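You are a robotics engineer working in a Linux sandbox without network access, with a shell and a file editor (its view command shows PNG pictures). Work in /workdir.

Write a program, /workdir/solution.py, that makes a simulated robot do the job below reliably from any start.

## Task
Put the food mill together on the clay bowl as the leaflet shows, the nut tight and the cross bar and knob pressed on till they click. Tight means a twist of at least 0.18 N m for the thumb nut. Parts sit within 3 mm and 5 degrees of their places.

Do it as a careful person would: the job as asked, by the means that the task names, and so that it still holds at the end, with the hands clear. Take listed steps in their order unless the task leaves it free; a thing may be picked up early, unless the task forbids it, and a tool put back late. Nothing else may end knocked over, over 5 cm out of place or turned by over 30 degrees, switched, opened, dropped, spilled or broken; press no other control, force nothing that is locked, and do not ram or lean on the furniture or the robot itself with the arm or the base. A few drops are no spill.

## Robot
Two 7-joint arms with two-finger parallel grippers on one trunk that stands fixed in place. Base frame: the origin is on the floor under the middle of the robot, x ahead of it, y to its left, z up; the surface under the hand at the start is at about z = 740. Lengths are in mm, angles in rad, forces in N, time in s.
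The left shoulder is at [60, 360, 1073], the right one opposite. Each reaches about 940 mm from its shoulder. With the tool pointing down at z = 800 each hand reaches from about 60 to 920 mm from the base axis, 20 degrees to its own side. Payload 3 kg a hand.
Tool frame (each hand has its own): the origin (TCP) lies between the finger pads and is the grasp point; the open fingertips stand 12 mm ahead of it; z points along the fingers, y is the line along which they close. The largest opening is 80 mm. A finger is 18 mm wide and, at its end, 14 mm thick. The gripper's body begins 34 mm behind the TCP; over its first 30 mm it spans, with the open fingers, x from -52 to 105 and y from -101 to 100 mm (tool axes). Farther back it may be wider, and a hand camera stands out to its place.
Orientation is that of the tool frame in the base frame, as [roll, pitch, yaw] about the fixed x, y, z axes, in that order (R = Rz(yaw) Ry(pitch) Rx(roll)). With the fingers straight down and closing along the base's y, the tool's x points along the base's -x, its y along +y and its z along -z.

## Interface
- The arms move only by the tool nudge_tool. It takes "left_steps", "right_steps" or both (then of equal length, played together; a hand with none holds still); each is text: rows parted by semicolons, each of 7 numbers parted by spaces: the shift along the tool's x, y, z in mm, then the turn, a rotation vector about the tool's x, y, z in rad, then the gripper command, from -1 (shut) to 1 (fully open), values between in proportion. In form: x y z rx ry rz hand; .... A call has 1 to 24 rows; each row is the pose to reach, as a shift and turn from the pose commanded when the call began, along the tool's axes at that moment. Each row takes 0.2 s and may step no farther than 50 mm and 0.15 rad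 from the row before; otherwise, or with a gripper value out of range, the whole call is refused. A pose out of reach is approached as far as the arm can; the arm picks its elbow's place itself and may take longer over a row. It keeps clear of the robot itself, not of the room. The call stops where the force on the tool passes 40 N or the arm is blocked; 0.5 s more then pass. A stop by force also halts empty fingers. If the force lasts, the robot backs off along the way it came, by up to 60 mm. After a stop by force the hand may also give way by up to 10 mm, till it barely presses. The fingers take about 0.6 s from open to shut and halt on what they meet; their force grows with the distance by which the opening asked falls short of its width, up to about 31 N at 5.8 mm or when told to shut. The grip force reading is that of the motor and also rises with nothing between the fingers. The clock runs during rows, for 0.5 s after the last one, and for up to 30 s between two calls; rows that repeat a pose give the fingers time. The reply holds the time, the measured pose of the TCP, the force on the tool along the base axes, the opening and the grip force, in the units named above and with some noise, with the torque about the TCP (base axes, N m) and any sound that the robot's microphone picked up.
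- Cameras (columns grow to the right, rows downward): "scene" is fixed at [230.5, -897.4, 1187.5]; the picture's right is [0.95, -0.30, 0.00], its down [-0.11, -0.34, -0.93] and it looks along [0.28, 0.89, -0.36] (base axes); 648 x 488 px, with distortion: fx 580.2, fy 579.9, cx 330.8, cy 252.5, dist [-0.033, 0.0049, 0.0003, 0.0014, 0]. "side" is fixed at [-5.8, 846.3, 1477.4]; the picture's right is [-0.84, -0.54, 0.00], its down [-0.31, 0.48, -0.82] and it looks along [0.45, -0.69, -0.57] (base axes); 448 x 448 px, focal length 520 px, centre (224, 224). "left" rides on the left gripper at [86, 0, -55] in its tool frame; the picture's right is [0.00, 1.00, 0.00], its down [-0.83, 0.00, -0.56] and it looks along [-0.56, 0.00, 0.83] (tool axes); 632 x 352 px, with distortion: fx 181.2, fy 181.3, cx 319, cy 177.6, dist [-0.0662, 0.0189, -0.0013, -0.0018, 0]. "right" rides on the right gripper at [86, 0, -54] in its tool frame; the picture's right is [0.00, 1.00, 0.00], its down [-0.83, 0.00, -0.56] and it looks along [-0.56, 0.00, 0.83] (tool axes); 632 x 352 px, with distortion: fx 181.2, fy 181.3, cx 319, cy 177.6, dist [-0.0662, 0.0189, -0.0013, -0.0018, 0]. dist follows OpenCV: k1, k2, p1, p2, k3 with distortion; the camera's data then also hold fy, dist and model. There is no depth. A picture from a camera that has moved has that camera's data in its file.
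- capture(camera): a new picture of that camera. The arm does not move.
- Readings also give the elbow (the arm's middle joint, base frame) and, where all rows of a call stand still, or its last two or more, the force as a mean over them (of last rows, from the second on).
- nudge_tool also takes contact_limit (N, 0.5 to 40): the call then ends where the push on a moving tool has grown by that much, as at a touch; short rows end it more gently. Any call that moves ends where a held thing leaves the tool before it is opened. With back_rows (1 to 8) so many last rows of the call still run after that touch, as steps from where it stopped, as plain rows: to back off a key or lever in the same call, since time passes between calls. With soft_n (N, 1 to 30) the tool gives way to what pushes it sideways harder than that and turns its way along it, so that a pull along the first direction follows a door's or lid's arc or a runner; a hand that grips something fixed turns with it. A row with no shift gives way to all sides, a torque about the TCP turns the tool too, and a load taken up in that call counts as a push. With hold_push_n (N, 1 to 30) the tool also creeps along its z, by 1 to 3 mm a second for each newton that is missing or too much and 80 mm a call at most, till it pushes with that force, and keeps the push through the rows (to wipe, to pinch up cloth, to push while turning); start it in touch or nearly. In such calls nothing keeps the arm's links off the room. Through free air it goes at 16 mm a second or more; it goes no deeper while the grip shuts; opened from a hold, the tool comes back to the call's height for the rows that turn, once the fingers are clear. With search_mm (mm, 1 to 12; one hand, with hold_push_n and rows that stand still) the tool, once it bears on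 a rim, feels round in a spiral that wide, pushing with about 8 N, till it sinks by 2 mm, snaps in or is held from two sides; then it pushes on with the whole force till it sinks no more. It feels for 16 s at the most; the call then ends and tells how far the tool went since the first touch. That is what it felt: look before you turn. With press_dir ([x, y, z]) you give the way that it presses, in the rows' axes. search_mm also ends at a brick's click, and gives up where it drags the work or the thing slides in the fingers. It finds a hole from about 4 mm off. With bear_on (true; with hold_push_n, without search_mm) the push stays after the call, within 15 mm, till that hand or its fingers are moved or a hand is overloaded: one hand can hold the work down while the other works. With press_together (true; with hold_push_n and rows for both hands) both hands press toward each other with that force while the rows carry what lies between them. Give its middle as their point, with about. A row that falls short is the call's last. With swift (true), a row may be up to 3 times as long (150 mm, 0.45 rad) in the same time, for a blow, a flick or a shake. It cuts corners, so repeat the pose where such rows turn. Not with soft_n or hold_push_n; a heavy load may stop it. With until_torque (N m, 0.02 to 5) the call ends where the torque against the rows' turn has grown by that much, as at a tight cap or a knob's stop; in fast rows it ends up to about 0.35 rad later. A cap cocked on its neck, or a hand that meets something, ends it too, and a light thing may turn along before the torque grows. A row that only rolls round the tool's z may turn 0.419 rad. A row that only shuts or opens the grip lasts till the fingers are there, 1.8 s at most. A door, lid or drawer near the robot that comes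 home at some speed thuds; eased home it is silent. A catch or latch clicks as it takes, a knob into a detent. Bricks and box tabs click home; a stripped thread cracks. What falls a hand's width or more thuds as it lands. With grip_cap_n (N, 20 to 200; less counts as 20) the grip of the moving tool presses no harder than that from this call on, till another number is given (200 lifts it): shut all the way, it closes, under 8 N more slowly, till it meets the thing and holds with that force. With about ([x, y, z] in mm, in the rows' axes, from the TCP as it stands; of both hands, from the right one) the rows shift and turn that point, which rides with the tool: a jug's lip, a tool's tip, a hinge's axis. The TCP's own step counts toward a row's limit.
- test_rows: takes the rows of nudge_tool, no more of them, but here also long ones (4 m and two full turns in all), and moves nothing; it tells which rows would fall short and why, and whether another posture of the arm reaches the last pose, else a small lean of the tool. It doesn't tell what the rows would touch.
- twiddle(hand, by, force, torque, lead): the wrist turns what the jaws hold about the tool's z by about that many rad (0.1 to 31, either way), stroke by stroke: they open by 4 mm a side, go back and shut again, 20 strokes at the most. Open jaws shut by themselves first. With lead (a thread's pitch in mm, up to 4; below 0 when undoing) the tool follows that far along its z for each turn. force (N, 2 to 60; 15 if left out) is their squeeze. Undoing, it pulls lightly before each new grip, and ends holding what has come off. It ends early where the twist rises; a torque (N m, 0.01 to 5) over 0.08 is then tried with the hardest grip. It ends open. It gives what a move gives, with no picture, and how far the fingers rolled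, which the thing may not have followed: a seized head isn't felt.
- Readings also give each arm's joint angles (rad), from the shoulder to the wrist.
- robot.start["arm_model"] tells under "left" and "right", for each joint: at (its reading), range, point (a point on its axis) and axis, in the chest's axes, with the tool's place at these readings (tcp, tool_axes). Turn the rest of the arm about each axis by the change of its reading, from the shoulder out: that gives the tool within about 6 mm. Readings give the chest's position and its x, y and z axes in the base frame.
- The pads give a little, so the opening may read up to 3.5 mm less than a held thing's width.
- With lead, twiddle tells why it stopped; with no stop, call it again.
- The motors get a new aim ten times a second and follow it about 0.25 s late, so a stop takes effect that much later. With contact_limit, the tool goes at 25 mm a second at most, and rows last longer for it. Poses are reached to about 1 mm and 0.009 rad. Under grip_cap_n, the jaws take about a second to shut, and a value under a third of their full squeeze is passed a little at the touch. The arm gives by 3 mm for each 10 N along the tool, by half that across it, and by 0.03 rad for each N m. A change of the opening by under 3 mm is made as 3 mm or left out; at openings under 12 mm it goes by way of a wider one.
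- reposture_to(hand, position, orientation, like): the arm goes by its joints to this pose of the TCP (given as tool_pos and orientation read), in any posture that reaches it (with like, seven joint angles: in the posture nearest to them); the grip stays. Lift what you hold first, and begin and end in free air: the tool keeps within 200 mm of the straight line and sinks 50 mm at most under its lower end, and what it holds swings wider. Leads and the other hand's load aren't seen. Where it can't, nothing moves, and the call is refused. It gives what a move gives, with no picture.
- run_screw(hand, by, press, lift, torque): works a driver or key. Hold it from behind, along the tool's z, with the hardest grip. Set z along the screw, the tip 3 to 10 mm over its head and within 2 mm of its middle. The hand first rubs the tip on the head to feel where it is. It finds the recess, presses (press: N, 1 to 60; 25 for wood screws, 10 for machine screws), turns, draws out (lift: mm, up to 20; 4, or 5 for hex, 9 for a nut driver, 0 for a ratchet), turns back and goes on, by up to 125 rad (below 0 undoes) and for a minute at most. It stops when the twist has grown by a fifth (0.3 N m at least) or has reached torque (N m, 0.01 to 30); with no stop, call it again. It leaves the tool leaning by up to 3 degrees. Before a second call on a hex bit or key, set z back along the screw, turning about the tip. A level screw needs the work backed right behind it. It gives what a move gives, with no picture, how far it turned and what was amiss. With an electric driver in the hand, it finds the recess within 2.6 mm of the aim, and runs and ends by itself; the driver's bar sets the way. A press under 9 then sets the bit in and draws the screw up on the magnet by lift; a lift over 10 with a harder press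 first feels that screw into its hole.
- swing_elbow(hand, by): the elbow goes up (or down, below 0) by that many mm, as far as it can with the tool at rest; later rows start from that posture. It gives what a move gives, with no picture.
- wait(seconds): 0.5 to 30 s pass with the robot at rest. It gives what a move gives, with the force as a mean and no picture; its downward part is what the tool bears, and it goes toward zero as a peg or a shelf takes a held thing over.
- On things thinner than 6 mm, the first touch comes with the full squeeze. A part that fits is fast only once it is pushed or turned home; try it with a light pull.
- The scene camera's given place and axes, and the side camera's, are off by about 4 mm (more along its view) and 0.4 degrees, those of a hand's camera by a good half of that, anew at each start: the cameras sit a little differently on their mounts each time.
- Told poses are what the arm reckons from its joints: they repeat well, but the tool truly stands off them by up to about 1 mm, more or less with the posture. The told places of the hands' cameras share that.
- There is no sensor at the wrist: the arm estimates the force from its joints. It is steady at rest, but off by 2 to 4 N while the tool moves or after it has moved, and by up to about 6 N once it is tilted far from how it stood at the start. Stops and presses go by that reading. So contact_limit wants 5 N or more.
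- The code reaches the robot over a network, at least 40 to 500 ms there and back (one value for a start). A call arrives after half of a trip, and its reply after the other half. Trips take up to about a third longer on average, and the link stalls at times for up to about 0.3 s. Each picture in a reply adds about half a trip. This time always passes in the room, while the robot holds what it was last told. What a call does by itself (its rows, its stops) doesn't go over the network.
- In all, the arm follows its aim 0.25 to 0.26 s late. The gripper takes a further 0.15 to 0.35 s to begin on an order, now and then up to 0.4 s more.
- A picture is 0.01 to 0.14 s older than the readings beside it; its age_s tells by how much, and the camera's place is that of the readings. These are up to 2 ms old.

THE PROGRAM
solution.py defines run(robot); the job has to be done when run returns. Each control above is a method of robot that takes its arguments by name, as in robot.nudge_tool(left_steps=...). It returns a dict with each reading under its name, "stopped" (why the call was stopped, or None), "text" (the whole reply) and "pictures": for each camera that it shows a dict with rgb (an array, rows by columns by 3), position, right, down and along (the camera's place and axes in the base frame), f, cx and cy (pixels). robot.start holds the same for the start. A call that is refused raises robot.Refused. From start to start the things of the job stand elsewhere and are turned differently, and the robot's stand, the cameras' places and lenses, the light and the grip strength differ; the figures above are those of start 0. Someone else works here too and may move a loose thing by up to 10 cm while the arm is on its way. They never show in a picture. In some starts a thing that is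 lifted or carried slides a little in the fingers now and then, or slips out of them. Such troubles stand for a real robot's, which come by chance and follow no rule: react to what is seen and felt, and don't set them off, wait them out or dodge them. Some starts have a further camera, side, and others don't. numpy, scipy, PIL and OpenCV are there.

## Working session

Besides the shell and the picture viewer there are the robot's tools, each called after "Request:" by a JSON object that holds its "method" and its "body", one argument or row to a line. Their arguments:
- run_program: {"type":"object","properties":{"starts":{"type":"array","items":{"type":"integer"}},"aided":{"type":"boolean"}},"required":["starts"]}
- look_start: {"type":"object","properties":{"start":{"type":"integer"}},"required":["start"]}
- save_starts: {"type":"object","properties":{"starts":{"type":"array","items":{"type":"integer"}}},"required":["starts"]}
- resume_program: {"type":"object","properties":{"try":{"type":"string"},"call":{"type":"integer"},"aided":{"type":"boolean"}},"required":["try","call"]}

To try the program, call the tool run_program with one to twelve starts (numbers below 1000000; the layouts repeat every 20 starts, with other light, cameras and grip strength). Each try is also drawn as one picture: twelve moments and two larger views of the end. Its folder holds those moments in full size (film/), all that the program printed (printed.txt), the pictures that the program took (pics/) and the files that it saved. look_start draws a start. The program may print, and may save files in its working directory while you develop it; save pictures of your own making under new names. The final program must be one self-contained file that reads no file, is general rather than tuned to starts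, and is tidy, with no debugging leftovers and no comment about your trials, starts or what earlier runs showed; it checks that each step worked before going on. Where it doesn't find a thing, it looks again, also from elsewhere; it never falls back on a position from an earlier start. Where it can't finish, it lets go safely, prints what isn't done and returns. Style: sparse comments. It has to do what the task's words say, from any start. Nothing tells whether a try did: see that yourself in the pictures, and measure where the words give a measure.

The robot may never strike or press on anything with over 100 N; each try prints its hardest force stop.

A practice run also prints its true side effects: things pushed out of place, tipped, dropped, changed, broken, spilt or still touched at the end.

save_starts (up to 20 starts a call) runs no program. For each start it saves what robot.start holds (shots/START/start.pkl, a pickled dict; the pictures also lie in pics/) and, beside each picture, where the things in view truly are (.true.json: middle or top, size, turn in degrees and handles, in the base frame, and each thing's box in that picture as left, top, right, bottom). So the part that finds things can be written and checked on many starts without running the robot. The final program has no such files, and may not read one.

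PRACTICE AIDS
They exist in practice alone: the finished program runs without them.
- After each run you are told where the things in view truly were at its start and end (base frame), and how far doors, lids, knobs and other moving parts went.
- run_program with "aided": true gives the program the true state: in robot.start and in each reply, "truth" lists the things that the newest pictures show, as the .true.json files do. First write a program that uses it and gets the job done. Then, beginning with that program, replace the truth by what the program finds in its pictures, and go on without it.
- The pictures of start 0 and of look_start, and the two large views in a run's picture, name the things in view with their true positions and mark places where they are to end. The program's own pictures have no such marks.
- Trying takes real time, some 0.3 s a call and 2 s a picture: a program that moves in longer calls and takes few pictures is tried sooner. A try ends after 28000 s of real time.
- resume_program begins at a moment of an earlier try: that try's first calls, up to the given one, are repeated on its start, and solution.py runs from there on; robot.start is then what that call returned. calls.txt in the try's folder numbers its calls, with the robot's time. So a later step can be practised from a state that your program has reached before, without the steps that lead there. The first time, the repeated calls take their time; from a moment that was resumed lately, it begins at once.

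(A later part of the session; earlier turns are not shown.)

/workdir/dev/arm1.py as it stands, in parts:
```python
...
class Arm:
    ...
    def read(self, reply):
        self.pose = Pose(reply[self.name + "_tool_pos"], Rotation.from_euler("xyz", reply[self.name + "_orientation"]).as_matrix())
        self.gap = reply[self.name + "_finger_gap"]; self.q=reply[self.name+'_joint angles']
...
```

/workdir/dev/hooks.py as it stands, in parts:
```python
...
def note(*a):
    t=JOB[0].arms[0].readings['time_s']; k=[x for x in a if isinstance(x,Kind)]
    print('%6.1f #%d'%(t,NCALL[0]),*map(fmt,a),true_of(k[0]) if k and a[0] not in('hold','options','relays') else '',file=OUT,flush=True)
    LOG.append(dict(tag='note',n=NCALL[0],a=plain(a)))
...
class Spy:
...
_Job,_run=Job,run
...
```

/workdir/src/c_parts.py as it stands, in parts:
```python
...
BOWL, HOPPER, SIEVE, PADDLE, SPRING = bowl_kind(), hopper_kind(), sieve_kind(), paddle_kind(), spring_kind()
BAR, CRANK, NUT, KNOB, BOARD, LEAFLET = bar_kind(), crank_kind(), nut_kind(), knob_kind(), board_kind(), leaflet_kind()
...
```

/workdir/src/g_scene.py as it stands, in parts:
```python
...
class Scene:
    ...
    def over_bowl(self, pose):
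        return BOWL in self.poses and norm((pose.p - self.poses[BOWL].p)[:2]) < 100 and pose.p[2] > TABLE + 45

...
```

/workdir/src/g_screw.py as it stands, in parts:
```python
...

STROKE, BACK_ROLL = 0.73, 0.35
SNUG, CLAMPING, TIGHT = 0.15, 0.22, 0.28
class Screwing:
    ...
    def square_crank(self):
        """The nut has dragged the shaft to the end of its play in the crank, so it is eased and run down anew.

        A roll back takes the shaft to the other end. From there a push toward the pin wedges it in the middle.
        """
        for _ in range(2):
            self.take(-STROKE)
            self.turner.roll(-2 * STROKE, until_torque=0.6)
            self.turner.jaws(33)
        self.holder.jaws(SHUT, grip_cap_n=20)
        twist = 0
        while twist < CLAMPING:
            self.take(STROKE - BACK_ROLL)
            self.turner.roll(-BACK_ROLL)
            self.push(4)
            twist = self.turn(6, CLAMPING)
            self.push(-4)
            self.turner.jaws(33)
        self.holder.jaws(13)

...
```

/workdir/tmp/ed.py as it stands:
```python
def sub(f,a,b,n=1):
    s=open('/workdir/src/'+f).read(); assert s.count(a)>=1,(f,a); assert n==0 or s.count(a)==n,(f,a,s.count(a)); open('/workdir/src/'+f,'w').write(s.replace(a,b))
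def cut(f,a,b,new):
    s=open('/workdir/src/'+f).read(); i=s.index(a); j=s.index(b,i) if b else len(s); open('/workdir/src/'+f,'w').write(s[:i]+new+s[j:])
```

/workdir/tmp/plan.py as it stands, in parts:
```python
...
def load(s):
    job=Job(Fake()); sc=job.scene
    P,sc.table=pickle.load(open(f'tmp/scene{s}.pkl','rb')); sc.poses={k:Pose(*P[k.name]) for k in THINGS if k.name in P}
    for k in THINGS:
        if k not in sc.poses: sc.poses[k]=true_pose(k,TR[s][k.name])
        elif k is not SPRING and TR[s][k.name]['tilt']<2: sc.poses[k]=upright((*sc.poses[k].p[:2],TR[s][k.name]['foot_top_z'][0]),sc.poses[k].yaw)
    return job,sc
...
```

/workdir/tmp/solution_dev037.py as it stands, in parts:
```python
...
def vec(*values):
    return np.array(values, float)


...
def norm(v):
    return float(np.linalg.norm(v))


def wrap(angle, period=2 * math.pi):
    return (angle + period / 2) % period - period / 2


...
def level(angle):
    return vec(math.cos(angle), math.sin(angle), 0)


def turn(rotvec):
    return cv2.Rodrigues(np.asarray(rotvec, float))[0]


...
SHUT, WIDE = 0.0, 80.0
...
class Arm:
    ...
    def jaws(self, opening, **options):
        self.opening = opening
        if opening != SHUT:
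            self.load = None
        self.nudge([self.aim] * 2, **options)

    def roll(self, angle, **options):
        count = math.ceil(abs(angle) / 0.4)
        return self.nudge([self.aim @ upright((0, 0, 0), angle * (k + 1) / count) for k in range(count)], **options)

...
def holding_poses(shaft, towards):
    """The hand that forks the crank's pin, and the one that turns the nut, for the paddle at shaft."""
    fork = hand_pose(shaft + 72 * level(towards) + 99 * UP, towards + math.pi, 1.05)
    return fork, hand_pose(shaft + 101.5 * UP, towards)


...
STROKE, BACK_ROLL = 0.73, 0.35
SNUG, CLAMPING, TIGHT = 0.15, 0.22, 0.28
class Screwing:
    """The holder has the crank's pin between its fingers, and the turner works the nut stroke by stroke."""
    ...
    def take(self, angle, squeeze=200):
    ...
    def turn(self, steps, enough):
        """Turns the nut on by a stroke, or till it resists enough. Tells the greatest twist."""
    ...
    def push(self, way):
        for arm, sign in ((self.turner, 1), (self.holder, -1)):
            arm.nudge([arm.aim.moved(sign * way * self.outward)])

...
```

```bash
cd /workdir && grep -v '^      \.' runs/039_start62/log.txt | grep -n -i "stroke" | tail -22; echo; grep -v '^      \.' runs/038_start54/log.txt | grep -n -i "stroke" | tail -16; echo;  grep -v '^      \.' runs/039_start60/log.txt | grep -n -i "stroke" | tail -16
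```

```text
108: 862.6 #378 stroke 12 [0.01 0.01] 12.50 
109: 871.8 #383 stroke 13 [0.00 -0.00] 12.50 
110: 880.5 #388 stroke 14 [-0.00 -0.01] 12.50 
111: 889.9 #393 stroke 15 [-0.01 0.01] 12.50 
112: 900.0 #398 stroke 16 [0.01 0.01] 12.50 
113: 908.7 #403 stroke 17 [0.01 0.00] 12.50 
114: 917.3 #408 stroke 18 [0.01 0.02] 12.50 
115: 926.1 #413 stroke 19 [0.01 -0.01] 12.50 
116: 935.0 #418 stroke 20 [0.00 0.02] 12.50 
117: 943.8 #423 stroke 21 [0.01 0.01] 12.50 
118: 952.3 #428 stroke 22 [0.03 0.02] 12.50 
119: 960.9 #433 stroke 23 [0.03 0.03] 12.50 
120: 969.5 #438 stroke 24 [-0.04 -0.04] 12.50 
121: 978.3 #443 stroke 25 [-0.01 -0.00] 12.50 
122: 987.6 #448 stroke 26 [-0.01 0.21] 13.00 
123:1019.9 #469 stroke 29 [0.01 -0.01 -0.01 -0.01 0.01 0.01] 7.00 
124:1038.6 #483 stroke 30 [0.01 0.01 0.03 0.05 0.07 0.02] 7.00 
125:1054.8 #495 stroke 31 [0.07 -0.05 0.05 0.24] 7.00 
126:1076.8 #510 stroke 32 [0.01 0.08 0.05 0.07 0.08 0.10 0.10 0.13] 13.50 
127:1086.4 #516 stroke 33 [0.28 0.33] 13.50 
128:1097.1 #522 stroke 34 [0.00 0.37] 13.80 
129:1107.8 #529 stroke 35 [-0.18 0.12 0.50] 14.00 

117: 746.2 #396 stroke 19 [-0.03 -0.02] 12.80 
118: 755.6 #401 stroke 20 [0.01 -0.01] 12.80 
119: 764.4 #406 stroke 21 [0.00 0.00] 12.80 
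120: 771.9 #411 stroke 22 [0.04 0.02] 12.80 
121: 780.0 #416 stroke 23 [0.01 0.02] 12.80 
122: 788.1 #421 stroke 24 [0.00 0.03] 12.90 
123: 796.3 #426 stroke 25 [-0.00 -0.01] 12.80 
124: 804.4 #431 stroke 26 [0.01 0.03] 12.80 
125: 813.6 #436 stroke 27 [0.08 0.12] 13.00 
126: 820.6 #440 stroke 28 [0.16] 13.20 
127: 848.7 #461 stroke 31 [0.01 0.02 0.00 0.03 0.02 0.09] 7.10 
128: 862.8 #473 stroke 32 [0.06 0.01 0.11 0.25] 7.10 
129: 881.9 #488 stroke 33 [0.00 0.09 0.10 0.08 0.13 0.16 0.17 0.16] 13.50 
130: 890.5 #494 stroke 34 [0.23 0.28] 13.80 
131: 899.4 #500 stroke 35 [0.00 0.38] 14.00 
132: 908.4 #506 stroke 36 [-0.01 0.35] 14.00 

108: 741.2 #382 stroke 20 [0.03 0.05] 12.60 
109: 749.4 #387 stroke 21 [0.01 -0.00] 12.60 
110: 757.5 #392 stroke 22 [0.03 0.04] 12.60 
111: 765.3 #397 stroke 23 [0.02 0.03] 12.60 
112: 773.1 #402 stroke 24 [0.03 0.02] 12.60 
113: 781.3 #407 stroke 25 [0.03 0.03] 12.60 
114: 789.4 #412 stroke 26 [0.03 0.07] 12.60 
115: 797.4 #417 stroke 27 [0.01 0.13] 12.80 
116: 804.2 #421 stroke 28 [0.19] 13.00 
117: 831.9 #442 stroke 31 [-0.07 -0.05 -0.01 -0.07 -0.05 0.02] 7.20 
118: 843.8 #452 stroke 32 [0.10 0.23] 7.20 
119: 855.6 #461 stroke 33 [0.22 0.39] 13.80 
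120: 870.9 #473 stroke 34 [0.07 0.14 0.13 0.15 0.16 0.21 0.23 0.22] 13.40 
121: 878.1 #478 stroke 35 [0.30] 13.60 
122: 888.3 #485 stroke 36 [0.18 0.27 0.55] 14.20 
123: 900.0 #493 stroke 37 [-0.00 0.20 0.22 0.54] 14.20 
```

```bash
cd /workdir && grep -n "#44[3-9] \|#45[0-9] " runs/039_start62/log.txt | cut -c1-170; grep -v '^      \.' runs/039_start62/log.txt | grep -i "inspect nut\|mill hopper\|refine paddle" | tail -8 | cut -c1-200; sed -n 445,452p runs/039_start62/calls.txt | cut -c1-150; grep -B2 -A3 "SLIP" runs/039_start54/log.txt | cut -c1-330; cat dev/build.py
```

```text
474:      .  978.3 #443 r n2 (534.1 31.9 897.8 y48.7 t0.0,0.1) err 1.1 0.003 gap 25.2 F[-0.4, 2.2, 0.9] {'until_torque': 0.6} 
475: 978.3 #443 stroke 25 [-0.01 -0.00] 12.50 
476:      .  980.1 #444 r n2 (534.1 32.0 897.8 y48.8 t0.0,0.1) err 1.0 0.003 gap 33.3 F[-0.2, 1.7, 0.9]  
477:      .  982.2 #445 r n5 (534.5 32.9 897.9 y132.6 t0.0,0.4) err 0.7 0.008 gap 33.3 F[1.2, -0.6, -0.2]  
478:      .  984.2 #446 r n2 (534.3 32.5 897.8 y132.2 t0.1,0.3) err 0.6 0.008 gap 25.0 F[1.7, 0.0, 1.3] {'grip_cap_n': 20} 
479:      .  986.2 #447 r n2 (534.2 32.6 897.7 y90.5 t0.2,0.0) err 0.5 0.005 gap 23.7 F[2.0, 0.8, 1.5] {'until_torque': 0.6} 
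480:      .  987.6 #448 r n2 (533.1 33.4 897.8 y48.9 t0.2,0.3) err 1.1 0.006 gap 24.7 F[-1.9, 0.7, 1.3] {'until_torque': 0.6} 
481: 987.6 #448 stroke 26 [-0.01 0.21] 13.00 
482:      .  989.7 #449 r n2 (534.4 32.9 897.9 y48.4 t0.1,0.3) err 0.7 0.010 gap 32.5 F[0.5, -1.2, -0.5]  
483:      .  991.1 #450 r n2 (534.4 32.9 898.0 y48.4 t0.1,0.3) err 0.7 0.010 gap 32.5 F[0.5, -1.2, -0.5]  
484:      .  993.0 #451 r n2 (534.3 32.9 898.0 y48.5 t0.1,0.3) err 0.7 0.008 gap 24.7 F[0.2, -1.0, -0.8] {'grip_cap_n': 200} 
485:      .  994.9 #452 r n4 (534.2 32.4 897.9 y132.4 t-0.0,0.1) err 0.7 0.003 gap 23.4 F[1.2, -3.4, 2.7] {'until_torque': 0.6} 
486:      .  996.5 #453 r n2 (534.2 32.4 897.9 y132.3 t-0.0,0.1) err 0.7 0.004 gap 33.5 F[1.6, -3.5, 2.6]  
487:      .  998.5 #454 r n5 (534.5 32.5 898.2 y48.3 t0.2,-0.1) err 1.0 0.010 gap 33.5 F[0.9, -0.5, 1.7]  
488:      . 1000.3 #455 r n2 (534.4 32.4 898.2 y48.6 t0.1,0.0) err 1.0 0.005 gap 23.4 F[0.7, -0.3, 1.9] {'grip_cap_n': 200} 
489:      . 1002.1 #456 r n4 (534.3 32.9 898.2 y132.3 t0.1,0.3) err 0.9 0.008 gap 23.4 F[0.1, -1.2, 3.2] {'until_torque': 0.6} 
490:      . 1003.9 #457 r n2 (534.3 32.7 897.0 y132.3 t0.1,0.3) err 0.6 0.008 gap 33.5 F[0.7, -0.4, 1.2]  
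491:      . 1005.7 #458 l n2 (533.4 105.2 895.8 y-89.3 t-0.6,49.8) err 0.8 0.003 gap 7.0 F[0.0, -2.5, -0.5] {'grip_cap_n': 20} 
492:      . 1007.2 #459 r n2 (534.7 32.4 897.9 y111.8 t0.1,0.2) err 1.0 0.012 gap 33.5 F[1.7, 2.9, 1.8]  
 719.4 #306 mill hopper 0.59 (534.4 32.7 791.5 y89.0 t0.0,-0.1)  TRUE(533.5 32.7 791 y89 t0)
 719.4 #306 inspect nut 0.70 1.60 (533.9 32.9 885.4 y89.0 t0.0,0.0) (534.2 33.2 885.0 y89.0 t-0.7,-0.8)  TRUE(533.0 33.0 885 y-133 t0)
1141.3 #541 mill hopper 0.53 (529.5 34.8 792.1 y87.3 t0.1,-0.0)  TRUE(530.5 34.5 791 y88 t0)
1141.3 #541 inspect nut 0.76 1.65 (529.0 35.0 880.1 y87.3 t0.0,0.0) (529.1 35.3 879.9 y87.4 t-1.3,-0.2)  TRUE(530.0 35.0 879 y128 t0)
1191.5 #563 mill hopper 0.57 (531.7 34.5 791.0 y88.0 t-0.1,0.3)  TRUE(530.5 34.5 791 y88 t0)
1214.6 #575 mill hopper 0.56 (531.9 35.6 791.4 y87.8 t-0.4,-0.0)  TRUE(530.5 35.5 791 y88 t0)
1231.0 #583 mill hopper 0.52 (531.2 35.1 791.5 y87.7 t-0.2,-0.2)  TRUE(530.5 35.5 791 y88 t0)
1256.8 #598 mill hopper 0.53 (533.9 31.5 791.5 y88.1 t-0.2,-0.1)  TRUE(533.5 32.5 791 y88 t0)
445 982.2 s nudge_tool
446 984.2 s nudge_tool
447 986.2 s nudge_tool
448 987.6 s nudge_tool
449 989.7 s nudge_tool
450 991.1 s nudge_tool
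451 993.0 s nudge_tool
452 994.9 s nudge_tool
      .  317.1 #143 r n17 (454.4 -50.9 933.0 y20.2 t0.1,-0.0) err 19.6 0.099 gap 0.0 F[-0.4, -0.4, 0.1]  ['stopped in row 14 (right hand): the held thing left the tool; the commanded pose is now the measured one']
 317.1 #143 TROUBLE the spring slipped out of the fingers 
 317.1 #143 SLIP spring (454.1 -51.0 910.7 y-39.8 t0.1,-0.0)  TRUE(370.0 -154.0 747 y-176 t0)
      .  318.8 #144 r n4 (454.5 -50.9 973.0 y20.2 t0.1,-0.0) err 0.1 0.000 gap 32.0 F[-0.2, -2.2, -1.6]  
      .  320.8 #145 r n6 (444.1 28.2 928.8 y20.3 t0.1,-0.0) err 0.5 0.002 gap 32.0 F[0.6, -0.6, 1.0]  
      .  323.0 #147 r n4 (467.9 -38.0 928.6 y20.3 t0.1,-0.0) err 0.6 0.002 gap 32.0 F[-1.1, -0.4, 1.0]  
import sys,glob,re
files=sorted(glob.glob('/workdir/src/*.py'))
mode=sys.argv[1]
s=''.join(open(f).read() for f in files)
if mode=='final':
    s=''.join(l for l in s.splitlines(True) if not l.rstrip().endswith('# dev'))
else:
    for f in sys.argv[2:]: s+='\n\n'+open(f).read()
open('/workdir/solution.py','w').write(s); compile(s,'s','exec'); print(len(s.splitlines()),'lines')
```

```bash
cd /workdir && cat > dev/x3.py <<'EOF'
def run(robot):
    job=JOB[0]=_Job(Spy(robot)); H,T=job.arms
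    T.opening,H.opening=33,13
    shaft=vec(534.3,32.7,797.8); towards=math.radians(90.6)
    wrench=holding_poses(shaft,towards)[1]; out=level(towards)
    F=open('x.txt','w')
    def rel():
        r=robot.capture(camera='right'); t={x['name'].split()[-1]:x for x in r['truth']}
        return '%d'%wrap(t['arm']['yaw']-t['paddle']['yaw'],90)
    s=Screwing(H,T,wrench,out)
    for cyc,(less,pre) in enumerate(((0,.1),(.25,.1),(.5,.1),(.75,.1),(1.0,.1),(1.2,.1),(0.1,.1),(.4,.1),(.6,.1),(.9,.1))):
        s.strokes=26; o=[]
        for k in range(2):
            s.take(-STROKE); T.roll(-2*STROKE+less*k, until_torque=0.6); T.jaws(33)
        H.jaws(SHUT, grip_cap_n=20); twist=0
        while twist<CLAMPING:
            s.take(STROKE-BACK_ROLL); o.append('| '+rel())
            T.roll(-BACK_ROLL-pre); o.append(rel())
            T.roll(pre); o.append(rel())
            s.push(4); o.append(rel())
            twist=s.turn(6,CLAMPING); o.append(rel()+' (%.2f)'%twist)
            s.push(-4); T.jaws(33)
        H.jaws(13)
        print(cyc,less,pre,' '.join(o),'END',rel(),file=F,flush=True)
EOF
python3 dev/build.py dev dev/hooks.py dev/x3.py
```

```text
1965 lines
```

Request:
{"method": "resume_program", "body": {
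  "try": "runs/039_start62",
  "call": 449,
  "aided": true
}}

```text
start 62: the program ran to its end; ended at 1802 s after 636 calls; force stops 0; side effects: none; picture: runs/040_start62/film.png
truly, at the start (base frame, mm): clay bowl middle [533.0, 32.0, 781.0], turned -88.0 degrees; mill hopper middle [698.0, 329.0, 780.0], turned -163.0 degrees; sieve disc middle [342.0, 299.0, 750.0], turned 175.0 degrees; mill paddle middle [348.0, 7.0, 786.0], turned 25.0 degrees; mill spring middle [420.0, -395.0, 757.0], turned -95.0 degrees; crank arm middle [676.0, -19.0, 753.0], turned 95.0 degrees; cross bar middle [437.0, -202.0, 759.0], turned -88.0 degrees; thumb nut middle [537.0, -308.0, 747.0], turned 138.0 degrees; crank knob middle [326.0, -454.0, 759.0], turned -103.0 degrees; instruction leaflet middle [747.0, -328.0, 873.0], turned -100.0 degrees; wide drying board middle [398.0, -223.0, 748.0], turned -88.0 degrees
truly, at the end (base frame, mm): clay bowl middle [533.0, 32.0, 781.0], turned -88.0 degrees; mill hopper middle [575.0, 32.0, 832.0], turned 91.0 degrees; sieve disc middle [532.0, 31.0, 805.0], turned -96.0 degrees; mill paddle middle [532.0, 32.0, 843.0], turned 88.0 degrees; mill spring middle [533.0, 32.0, 843.0], turned 124.0 degrees; crank arm middle [533.0, 65.0, 884.0], turned 88.0 degrees; cross bar middle [532.0, 32.0, 865.0], turned -89.0 degrees; thumb nut middle [532.0, 32.0, 887.0], turned -137.0 degrees; crank knob middle [326.0, -454.0, 759.0], turned -103.0 degrees; wide drying board middle [398.0, -223.0, 748.0], turned -88.0 degrees; instruction leaflet middle [747.0, -328.0, 873.0], turned -100.0 degrees
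```

```bash
cd /workdir && cat runs/040_start62/x.txt; grep stroke runs/040_start62/log.txt | cut -c1-100 | head -50
```

```text
0 0 0.1 | -7 -7 -2 -2 0 (0.09) | 0 -7 -2 -2 0 (0.13) | 0 -7 -1 -1 0 (0.24) END 0
1 0.25 0.1 | -7 -7 -2 -1 0 (0.04) | 4 -7 -1 -2 0 (0.02) | 0 0 0 0 0 (0.33) END 1
2 0.5 0.1 | -7 -7 -1 -1 0 (-0.05) | 0 0 0 0 0 (0.05) | 0 -1 -1 0 0 (0.24) END 0
3 0.75 0.1 | -5 -7 -1 0 0 (-0.04) | 0 -5 0 0 0 (-0.00) | 0 0 0 0 0 (0.29) END 0
4 1.0 0.1 | -7 -7 -3 -3 0 (0.06) | 0 0 0 0 0 (0.24) END 0
5 1.2 0.1 | -5 -7 -1 -1 0 (0.02) | 0 0 0 0 0 (0.23) END 0
6 0.1 0.1 | -6 -6 -1 0 0 (0.08) | 0 -1 4 3 0 (0.09) | 0 0 0 0 0 (0.28) END 0
7 0.4 0.1 | -5 -7 -1 -1 0 (0.10) | 0 -3 4 3 0 (0.05) | 0 -7 -3 -3 0 (0.46) END 0
8 0.6 0.1 | -6 -7 -1 -1 0 (-0.00) | 0 -1 0 -1 0 (0.23) END 0
9 0.9 0.1 | -6 -6 -1 -1 0 (0.06) | -1 -1 -1 0 1 (-0.01) | 0 0 0 0 0 (0.34) END 0
1024.1 #21 stroke 29 [0.09 0.09 0.07 0.09 0.01 0.03] 7.00 
1048.0 #36 stroke 30 [0.04 0.07 0.08 0.10 0.07 0.13] 7.00 
1069.1 #49 stroke 31 [0.07 0.11 0.13 0.24] 7.00 
1112.1 #74 stroke 29 [0.02 0.03 0.04 -0.05 0.00 -0.02] 7.00 
1136.2 #89 stroke 30 [-0.07 -0.04 -0.04 -0.05 0.02 -0.05] 7.00 
1159.1 #103 stroke 31 [0.05 0.11 -0.00 0.13 0.33] 7.00 
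1200.6 #128 stroke 29 [-0.08 -0.10 -0.12 -0.12 -0.08 -0.05] 7.00 
1224.4 #143 stroke 30 [0.03 -0.00 0.05 -0.11 -0.02 -0.04] 7.00 
1245.8 #156 stroke 31 [0.05 0.07 -0.01 0.24] 7.00 
1288.9 #181 stroke 29 [-0.08 -0.06 -0.07 -0.06 -0.07 -0.04] 7.00 
1313.1 #196 stroke 30 [-0.00 -0.01 -0.03 -0.01 -0.05 -0.02] 7.00 
1334.8 #209 stroke 31 [0.10 0.13 0.08 0.29] 7.00 
1376.8 #234 stroke 29 [0.06 0.03 0.02 0.05 0.06 0.05] 7.00 
1399.8 #248 stroke 30 [-0.03 -0.05 -0.03 0.11 0.24] 7.00 
1441.2 #273 stroke 29 [-0.05 -0.02 -0.02 -0.02 -0.04 0.02] 7.00 
1463.7 #287 stroke 30 [-0.06 -0.00 -0.02 0.15 0.23] 7.00 
1507.1 #312 stroke 29 [0.08 0.06 0.07 0.06 0.02 0.05] 7.00 
1531.0 #327 stroke 30 [0.06 0.09 0.08 0.09 0.09 0.09] 7.00 
1553.6 #341 stroke 31 [-0.02 0.01 -0.01 0.12 0.28] 7.00 
1595.5 #366 stroke 29 [0.07 0.05 0.05 0.06 0.01 0.10] 7.00 
1619.3 #381 stroke 30 [0.05 0.02 0.01 0.01 -0.00 -0.12] 7.00 
1642.2 #395 stroke 31 [0.09 0.07 0.04 0.19 0.46] 7.00 
1684.0 #420 stroke 29 [-0.02 -0.00 -0.02 -0.02 -0.03 -0.01] 7.00 
1705.3 #433 stroke 30 [0.01 0.02 0.01 0.23] 7.00 
1747.7 #458 stroke 29 [0.05 0.04 0.05 0.04 0.04 0.06] 7.00 
1771.3 #473 stroke 30 [-0.03 -0.03 -0.03 -0.01 -0.03 -0.09] 7.00 
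1793.5 #487 stroke 31 [-0.06 0.05 0.05 0.20 0.34] 7.00 
```

```bash
cd /workdir && cat > tmp/e1.py <<'EOF'
exec(open('tmp/ed.py').read())
sub('g_screw.py','STROKE, BACK_ROLL = 0.73, 0.35','STROKE, BACK_ROLL, SHAFT_PLAY = 0.73, 0.35, 0.1')
sub('g_screw.py','''        A roll back takes the shaft to the other end. From there a push toward the pin wedges it in the middle.
''','''        A roll back takes the shaft to the other end, a short one on to the middle, and a push wedges it there.
''')
sub('g_screw.py','''            self.turner.roll(-BACK_ROLL)
''','''            self.turner.roll(-BACK_ROLL - SHAFT_PLAY)
            self.turner.roll(SHAFT_PLAY)
''')
EOF
python3 tmp/e1.py
cat > dev/drop.py <<'EOF'
import random
_nudge=Arm.nudge; DROPS={}; START={}
def nudge(self, poses, **options):
    if not DROPS:
        rnd=random.Random(int(self.readings['left_tool_pos'][0]*1000+self.readings['right_tool_pos'][1]*10+self.robot.start['pictures']['left']['rgb'].sum()))
        DROPS['x']=0
        for k in DROP_KINDS: DROPS[k]=rnd.uniform(*DROP_RANGE)
    if self.load and not options and self.opening==SHUT and self.load.kind in DROPS:
        k=self.load.kind; s=START.setdefault(k,self.aim.p)
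        for i,p in enumerate(poses):
            if norm(p.p-s)>DROPS[k] and not JOB[0].scene.over_bowl(p):
                d=DROPS.pop(k); poses=poses[:i+4]
                (key,rows),=self.rows(poses).items(); rows=rows.split('; ')
                rows=[r if j<i else ' '.join(r.split()[:6]+['%.3f'%((self.grip.width+8)/40-1)]) for j,r in enumerate(rows)]
                self.readings.update(self.robot.nudge_tool(**{key:'; '.join(rows)})); self.aim=self.pose
                note('INJECT',k,d,self.pose)
                return _nudge(self,[self.aim]*3)
    return _nudge(self, poses, **options)
Arm.nudge=nudge
DROP_KINDS=(HOPPER,SIEVE,PADDLE,SPRING,BAR,CRANK,NUT,KNOB); DROP_RANGE=(60,200)
EOF
python3 dev/build.py dev dev/hooks.py dev/drop.py; cat tmp/chk.py
```

```text
1962 lines
import pickle,sys,re,math,numpy as np
N={'clay bowl':'bowl','mill hopper':'hopper','sieve disc':'sieve','mill paddle':'paddle','mill spring':'spring','cross bar':'bar','crank arm':'crank','thumb nut':'nut','crank knob':'knob'}
def R(y): y=math.radians(y); return np.array([[math.cos(y),-math.sin(y)],[math.sin(y),math.cos(y)]])
def w(a,p): return (a+p/2)%p-p/2
def report(T):
    c={n:np.array(t[0][:2],float)-R(t[1])@{'hopper':(0,-42.5),'crank':(33.7,0)}.get(n,(0,0)) for n,t in T.items()}
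    Z=dict(hopper=832,sieve=805,paddle=843,spring=843,bar=865,crank=884,nut=887,knob=898); out=[]; bad=False
    for n,b in (('hopper','bowl'),('sieve','hopper'),('paddle','hopper'),('spring','paddle'),('bar','hopper'),('crank','paddle'),('nut','paddle'),('knob','crank')):
        if n not in c or b not in c: out.append(n+' ?'); bad=True; continue
        d=np.linalg.norm(c[n]-c[b]-(R(T[b][1])@(68,0) if n=='knob' else 0)); dz=T[n][0][2]-Z[n]; s=f'{n} {d:.1f}'+(f'z{dz:+.0f}' if abs(dz)>1 else ''); bad|=d>2.8 or abs(dz)>1.5
        if n in('bar','crank'): a=w(T[n][1]-T[b][1],180 if n=='bar' else 90); s+=f' {a:+.0f}deg'; bad|=abs(a)>4
        out.append(s)
    return ('BAD ' if bad else 'ok  ')+' | '.join(out)
if __name__=='__main__':
  for run in sys.argv[1:]:
    try: L=pickle.load(open(run+'/log.pkl','rb'))
    except Exception as e: print(run,e); continue
    T={}
    for e in L:
        if e['tag']=='pic':
            for t in e['truth'] or []:
                if t['name'] in N: T[N[t['name']]]=(t['centre'],t['yaw'])
    s=open(run+'/log.txt').read(); print(run[5:],report(T))
    taps={k:s.count(' down '+k) for k in N.values() if s.count(' down '+k)>1}
    tw=[max(map(float,m.split())) for m in re.findall(r' stroke \d+ \[(.*)\]',s)]
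    print('     taps',taps,'strokes',len(tw),'peak %.2f'%max(tw,default=0),re.findall(r'TROUBLE (.*) ',s),set(re.findall(r'heard: ([\w ,]+?)[\'\n]',s)))
```

Request:
{"method": "run_program", "body": {
  "starts": [65,66,67,68],
  "aided": true
}}

```text
start 65: the program ran to its end; ended at 792 s after 382 calls; force stops 0; side effects: none; picture: runs/041_start65/film.png
truly, at the start (base frame, mm): clay bowl middle [573.0, 91.0, 781.0], turned 92.0 degrees; mill hopper middle [558.0, 423.0, 780.0], turned -145.0 degrees; sieve disc middle [378.0, 150.0, 750.0], turned -117.0 degrees; mill paddle middle [617.0, -77.0, 786.0], turned -91.0 degrees; mill spring middle [510.0, -40.0, 757.0], turned -77.0 degrees; crank arm middle [349.0, -151.0, 768.0], turned 105.0 degrees; cross bar middle [439.0, -196.0, 759.0], turned -83.0 degrees; thumb nut middle [530.0, -274.0, 747.0], turned 55.0 degrees; crank knob middle [591.0, -372.0, 759.0], turned 178.0 degrees; wide drying board middle [402.0, -221.0, 748.0], turned -83.0 degrees; instruction leaflet middle [801.0, -224.0, 873.0], turned -94.0 degrees
truly, at the end (base frame, mm): clay bowl middle [565.0, 99.0, 781.0], turned 85.0 degrees; mill hopper middle [669.0, 270.0, 778.0], turned -156.0 degrees; sieve disc middle [662.0, 284.0, 751.0], turned -119.0 degrees; mill paddle middle [325.0, 146.0, 786.0], turned -146.0 degrees; mill spring middle [510.0, -40.0, 757.0], turned -77.0 degrees; crank arm middle [349.0, -151.0, 768.0], turned 105.0 degrees; cross bar middle [439.0, -196.0, 759.0], turned -83.0 degrees; thumb nut middle [530.0, -274.0, 747.0], turned 55.0 degrees; crank knob middle [591.0, -372.0, 759.0], turned 178.0 degrees
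Trying again: the hopper slipped out of the fingers.
Trying again: the sieve slipped out of the fingers.
Trying again: the paddle slipped out of the fingers.
Trying again: the mill is not where it was.
Trying again: the mill is not where it was.
Trying again: the paddle slipped out of the fingers.
Trying again: the mill is not where it was.
Trying again: the right arm did not reach its aim.
Trying again: the right arm did not reach its aim.
Trying again: the right arm did not reach its aim.
Stopped because the right arm did not reach its aim. Not done: fit the paddle, fit the spring, fit the bar, fit the crank, fit the nut, fit the knob, tighten the nut, centre the mill.
cpu 305

start 66: the program ran to its end; ended at 1240 s after 549 calls; force stops 0; side effects: none; picture: runs/041_start66/film.png
truly, at the start (base frame, mm): clay bowl middle [638.0, 16.0, 781.0], turned -89.0 degrees; mill hopper middle [621.0, 342.0, 780.0], turned -151.0 degrees; sieve disc middle [466.0, 51.0, 750.0], turned 180.0 degrees; mill paddle middle [868.0, 26.0, 786.0], turned 151.0 degrees; mill spring middle [683.0, -314.0, 757.0], turned -28.0 degrees; crank arm middle [687.0, -136.0, 753.0], turned -23.0 degrees; cross bar middle [541.0, -214.0, 759.0], turned -85.0 degrees; thumb nut middle [796.0, -389.0, 747.0], turned -118.0 degrees; crank knob middle [677.0, -433.0, 759.0], turned 36.0 degrees; wide drying board middle [502.0, -238.0, 748.0], turned -85.0 degrees
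truly, at the end (base frame, mm): clay bowl middle [639.0, 16.0, 781.0], turned -89.0 degrees; mill hopper middle [681.0, 30.0, 832.0], turned 104.0 degrees; sieve disc middle [641.0, 19.0, 805.0], turned 43.0 degrees; mill paddle middle [641.0, 20.0, 843.0], turned 104.0 degrees; mill spring middle [642.0, 20.0, 843.0], turned 104.0 degrees; crank arm middle [688.0, -136.0, 753.0], turned -23.0 degrees; cross bar middle [475.0, 210.0, 744.0], turned -180.0 degrees; thumb nut middle [796.0, -389.0, 747.0], turned -118.0 degrees; crank knob middle [677.0, -433.0, 759.0], turned 36.0 degrees
Trying again: the paddle slipped out of the fingers.
Trying again: the sieve slipped out of the fingers.
Trying again: the spring slipped out of the fingers.
Trying again: the bar slipped out of the fingers.
Trying again: the bar did not click.
Trying again: the bar did not click.
Trying again: the bar did not click.
Stopped because the bar did not click. Not done: fit the bar, fit the crank, fit the nut, fit the knob, tighten the nut, centre the mill.
cpu 289

start 67: the program ran to its end; ended at 747 s after 359 calls; force stops 0; side effects: none; picture: runs/041_start67/film.png
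truly, at the start (base frame, mm): clay bowl middle [768.0, 62.0, 781.0], turned 75.0 degrees; mill hopper middle [763.0, 316.0, 780.0], turned 91.0 degrees; sieve disc middle [518.0, 347.0, 750.0], turned 114.0 degrees; mill paddle middle [549.0, 24.0, 786.0], turned -145.0 degrees; mill spring middle [464.0, -89.0, 757.0], turned -70.0 degrees; crank arm middle [481.0, -165.0, 758.0], turned 39.0 degrees; cross bar middle [614.0, -241.0, 759.0], turned -88.0 degrees; thumb nut middle [795.0, -233.0, 747.0], turned 22.0 degrees; crank knob middle [777.0, -354.0, 759.0], turned -71.0 degrees; wide drying board middle [575.0, -262.0, 748.0], turned -88.0 degrees
truly, at the end (base frame, mm): clay bowl middle [768.0, 62.0, 781.0], turned 75.0 degrees; mill hopper middle [727.0, 73.0, 832.0], turned -105.0 degrees; sieve disc middle [769.0, 64.0, 805.0], turned 24.0 degrees; mill paddle middle [769.0, 64.0, 843.0], turned -104.0 degrees; mill spring middle [769.0, 63.0, 843.0], turned 55.0 degrees; crank arm middle [481.0, -165.0, 758.0], turned 39.0 degrees; cross bar middle [673.0, -174.0, 744.0], turned -87.0 degrees; thumb nut middle [795.0, -233.0, 747.0], turned 22.0 degrees; crank knob middle [777.0, -354.0, 759.0], turned -71.0 degrees
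Trying again: the hopper slipped out of the fingers.
Trying again: the sieve slipped out of the fingers.
Trying again: the paddle slipped out of the fingers.
Trying again: the spring slipped out of the fingers.
Trying again: the bar slipped out of the fingers.
Trying again: there is no way to take the bar.
Trying again: there is no way to take the bar.
Trying again: there is no way to take the bar.
Stopped because there is no way to take the bar. Not done: fit the bar, fit the crank, fit the nut, fit the knob, tighten the nut, centre the mill.
cpu 167

start 68: the program ran to its end; ended at 951 s after 453 calls; force stops 0; side effects: none; picture: runs/041_start68/film.png
truly, at the start (base frame, mm): clay bowl middle [580.0, 38.0, 781.0], turned -82.0 degrees; mill hopper middle [677.0, 359.0, 780.0], turned 159.0 degrees; sieve disc middle [412.0, 270.0, 750.0], turned -91.0 degrees; mill paddle middle [621.0, -184.0, 786.0], turned 19.0 degrees; mill spring middle [346.0, -168.0, 757.0], turned 44.0 degrees; crank arm middle [353.0, 109.0, 753.0], turned -1.0 degrees; cross bar middle [490.0, -215.0, 759.0], turned -90.0 degrees; thumb nut middle [342.0, -286.0, 747.0], turned -114.0 degrees; crank knob middle [570.0, -314.0, 759.0], turned -135.0 degrees; wide drying board middle [450.0, -235.0, 748.0], turned -90.0 degrees; instruction leaflet middle [817.0, -329.0, 873.0], turned -92.0 degrees
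truly, at the end (base frame, mm): clay bowl middle [580.0, 38.0, 781.0], turned -82.0 degrees; mill hopper middle [623.0, 38.0, 832.0], turned 90.0 degrees; sieve disc middle [580.0, 38.0, 805.0], turned -4.0 degrees; mill paddle middle [580.0, 39.0, 843.0], turned 89.0 degrees; mill spring middle [579.0, 39.0, 843.0], turned 166.0 degrees; crank arm middle [581.0, 72.0, 884.0], turned 89.0 degrees; cross bar middle [580.0, 38.0, 865.0], turned -90.0 degrees; thumb nut middle [459.0, -107.0, 754.0], turned 121.0 degrees; crank knob middle [570.0, -314.0, 759.0], turned -135.0 degrees
Trying again: the hopper slipped out of the fingers.
Trying again: the sieve slipped out of the fingers.
Trying again: the paddle slipped out of the fingers.
Trying again: the spring slipped out of the fingers.
Trying again: the bar slipped out of the fingers.
Trying again: the crank slipped out of the fingers.
Trying again: the nut slipped out of the fingers.
Trying again: there is no way to take the nut.
Trying again: there is no way to take the nut.
Trying again: there is no way to take the nut.
Stopped because there is no way to take the nut. Not done: fit the nut, fit the knob, tighten the nut, centre the mill.
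cpu 203
```

```bash
cd /workdir && grep -v '^      \.' runs/041_start65/log.txt | grep -v "search" | cut -c1-210 | head -70
```

```text
  43.1 #21 yaws [[13.50 105] [14.70 90] [15.30 285] [17.30 45]] 
  43.1 #22 options hopper 26 [[2.40 left] [2.70 left]] 
  95.8 #30 grasp hopper (626.9 323.2 797.3 y34.9 t12.9,-18.5)  TRUE(582.4 388.2 740 y-145 t0)
 106.7 #34 INJECT hopper 163.69 (579.5 189.8 899.7 y-18.0 t-7.2,-21.2)  TRUE(582.4 388.2 740 y-145 t0)
 108.4 #35 TROUBLE the hopper slipped out of the fingers 
 108.4 #35 SLIP hopper (604.5 263.9 841.9 y161.9 t-0.2,0.3)  TRUE(582.4 388.2 740 y-145 t0)
 117.1 #42 options hopper 16 [[3.00 left] [3.10 left]] 
 126.6 #50 grasp hopper (585.4 356.5 797.4 y12.4 t-5.1,22.2)  TRUE(601.9 280.6 740 y162 t0)
 141.4 #59 hold hopper (0.1 -49.4 83.4 y-150.0 t0.1,22.6) [0.34 (1.0 -48.4 82.7 y-149.3 t0.8,22.8)] [0.63 (-1.9 -48.2 83.6 y-152.3 t1.0,22.9)] 
 141.4 #59 seat hopper (572.5 87.3 791.1 y105.0 t0.0,0.0) (627.4 142.4 848.3 y-47.4 t16.2,16.2)  TRUE(483.4 -4.4 843 y107 t1)
 152.0 #64 down hopper [0.00 0.00 0.00] 0.98  TRUE(483.4 -4.4 843 y107 t1)
 158.1 #70 inspect hopper 0.76 1.63 (572.5 87.3 791.1 y105.0 t0.0,0.0) (572.4 87.1 791.8 y104.7 t0.1,0.3)  TRUE(572.9 87.0 791 y105 t0)
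 158.1 #70 options sieve 172 [[4.10 right] [4.10 right]] 
 179.5 #82 grasp sieve (378.3 149.5 758.0 y14.8 t0.2,0.2)  TRUE(378.0 150.0 740 y-117 t0)
 188.6 #86 INJECT sieve 138.14 (417.0 148.0 906.2 y43.9 t0.1,0.0)  TRUE(378.0 150.0 740 y-117 t0)
 190.4 #87 TROUBLE the sieve slipped out of the fingers 
 190.4 #87 SLIP sieve (417.0 148.6 889.1 y28.8 t0.1,-0.1)  TRUE(378.0 150.0 740 y-117 t0)
 198.0 #94 options sieve 83 [[4.20 right] [4.20 left]] 
 212.4 #104 grasp sieve (404.7 149.7 757.9 y-15.0 t0.2,0.3)  TRUE(405.0 150.0 740 y-100 t0)
 232.2 #114 hold sieve (0.1 0.0 17.6 y-15.0 t0.0,-0.0) [0.68 (0.3 0.1 17.7 y-15.0 t-0.1,-0.3)] [0.68 (0.2 0.1 17.7 y-15.0 t-0.1,-0.3)] 
 232.2 #114 mill hopper 0.70 (573.2 87.5 791.4 y104.6 t-0.3,-0.1)  TRUE(572.9 87.0 791 y105 t0)
 232.2 #114 seat sieve (573.2 87.5 794.4 y149.6 t0.0,0.0) (573.1 87.8 812.1 y134.6 t0.1,0.3)  TRUE(572.0 87.0 889 y54 t0)
 240.2 #119 down sieve [0.00 0.00 0.00] 17.99  TRUE(572.0 87.0 889 y54 t0)
 246.5 #125 mill hopper 0.49 (573.2 87.3 791.7 y104.6 t-0.4,-0.1)  TRUE(572.9 87.0 791 y105 t0)
 246.5 #125 inspect sieve 0.72 0.72 (573.2 87.3 794.7 y149.6 t0.0,0.0) (573.3 88.4 794.5 y149.6 t-0.3,-0.1)  TRUE(573.0 88.0 794 y54 t0)
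 246.5 #125 options paddle 90 [[4.00 right] [4.00 right]] 
 261.4 #135 grasp paddle (617.4 -76.9 803.3 y89.7 t-0.3,0.2)  TRUE(617.0 -77.0 740 y-91 t0)
 269.5 #139 INJECT paddle 155.29 (618.6 -13.6 960.0 y95.0 t-0.3,-0.0)  TRUE(617.0 -77.0 740 y-91 t0)
 271.2 #140 TROUBLE the paddle slipped out of the fingers 
 271.2 #140 SLIP paddle (618.7 -13.2 896.4 y95.0 t-0.3,-0.0)  TRUE(617.0 -77.0 740 y-91 t0)
 282.8 #147 options paddle 49 [[4.80 left] [4.90 left]] 
 309.1 #160 grasp paddle (617.6 -41.1 804.5 y-85.5 t1.1,-11.1)  TRUE(618.0 -41.0 740 y-86 t0)
 322.2 #169 hold paddle (0.0 0.0 64.8 y180.0 t-0.3,-0.0) [0.68 (-1.3 -0.2 64.3 y-179.4 t-1.3,-0.1)] [0.59 (-0.6 -0.0 63.8 y-179.5 t-1.3,0.0)] 
 322.2 #169 mill hopper 0.08 (573.1 109.9 789.4 y-36.6 t0.0,-0.1)  TRUE(686.3 231.2 728 y-156 t176)
 322.2 #169 TROUBLE the mill is not where it was 
 340.9 #172 hold paddle (-0.0 -0.2 64.3 y-179.4 t-0.2,-0.1) [0.61 (0.0 -0.2 64.3 y-179.3 t0.0,-0.3)] [0.60 (-0.0 -0.2 64.4 y-179.3 t0.1,-0.3)] 
 393.1 #197 mill hopper 0.16 (537.4 98.8 786.4 y100.1 t0.4,0.0)  TRUE(686.3 231.2 728 y-156 t176)
 393.1 #197 options paddle 262 [[4.00 right] [4.00 right]] 
 440.5 #208 grasp paddle (335.5 209.8 803.6 y150.2 t-0.3,-0.1)  TRUE(335.0 210.0 740 y-30 t0)
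 454.6 #217 hold paddle (-0.1 0.0 64.0 y0.0 t0.1,-0.0) [0.63 (0.0 -0.2 63.7 y0.4 t0.4,-0.3)] [0.63 (0.0 -0.3 63.6 y0.4 t0.3,-0.4)] 
 454.6 #217 mill hopper 0.15 (575.9 89.1 787.9 y123.6 t-0.1,0.3)  TRUE(686.3 231.2 728 y-156 t176)
 454.6 #217 TROUBLE the mill is not where it was 
 472.5 #221 hold paddle (-0.2 -0.2 63.7 y0.4 t0.1,-0.3) [0.61 (-0.3 -0.3 63.6 y0.3 t0.3,-0.4)] [0.62 (-0.3 -0.2 63.6 y0.2 t0.3,-0.3)] 
 529.5 #247 mill hopper 0.15 (537.6 98.8 786.7 y103.3 t0.4,0.1)  TRUE(686.3 231.2 728 y-156 t176)
 529.5 #247 options paddle 262 [[4.10 right] [4.10 right]] 
 577.9 #258 grasp paddle (334.4 210.5 803.9 y14.9 t-0.1,0.5)  TRUE(335.0 211.0 740 y-165 t0)
 585.6 #262 TROUBLE the paddle slipped out of the fingers 
 585.6 #262 SLIP paddle (350.3 207.1 792.9 y20.7 t-0.0,0.3)  TRUE(335.0 211.0 740 y-165 t0)
 593.9 #269 options paddle 260 [[4.00 right] [4.00 right]] 
 610.0 #286 grasp paddle (334.8 209.8 804.2 y105.5 t2.8,-11.0)  TRUE(334.0 210.0 740 y-165 t0)
 626.6 #296 hold paddle (-0.5 0.0 64.3 y90.0 t-0.2,-0.0) [0.54 (0.0 -0.2 63.6 y90.3 t-0.8,0.1)] [0.53 (-0.3 -0.1 63.6 y90.1 t-1.2,0.1)] 
 626.6 #296 mill hopper 0.17 (686.1 9.6 791.1 y127.2 t0.1,-0.1)  TRUE(686.3 231.2 728 y-156 t176)
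 626.6 #296 TROUBLE the mill is not where it was 
 648.2 #300 hold paddle (1.1 -0.2 63.5 y90.3 t0.2,0.1) [0.69 (0.9 -0.3 63.6 y90.7 t0.8,-0.2)] [0.68 (1.0 -0.4 63.5 y90.8 t1.0,-0.3)] 
 707.1 #326 mill hopper 0.17 (538.0 98.5 785.7 y116.3 t0.5,0.1)  TRUE(686.3 231.2 728 y-156 t176)
 707.1 #326 options paddle 262 [[4.00 right] [4.00 right]] 
 752.9 #353 options paddle 296 [[4.00 right] [4.00 right]] 
 775.5 #372 TROUBLE the right arm did not reach its aim 
 777.8 #374 TROUBLE the right arm did not reach its aim 
 779.9 #376 TROUBLE the right arm did not reach its aim 
 782.2 #378 TROUBLE the right arm did not reach its aim 
```

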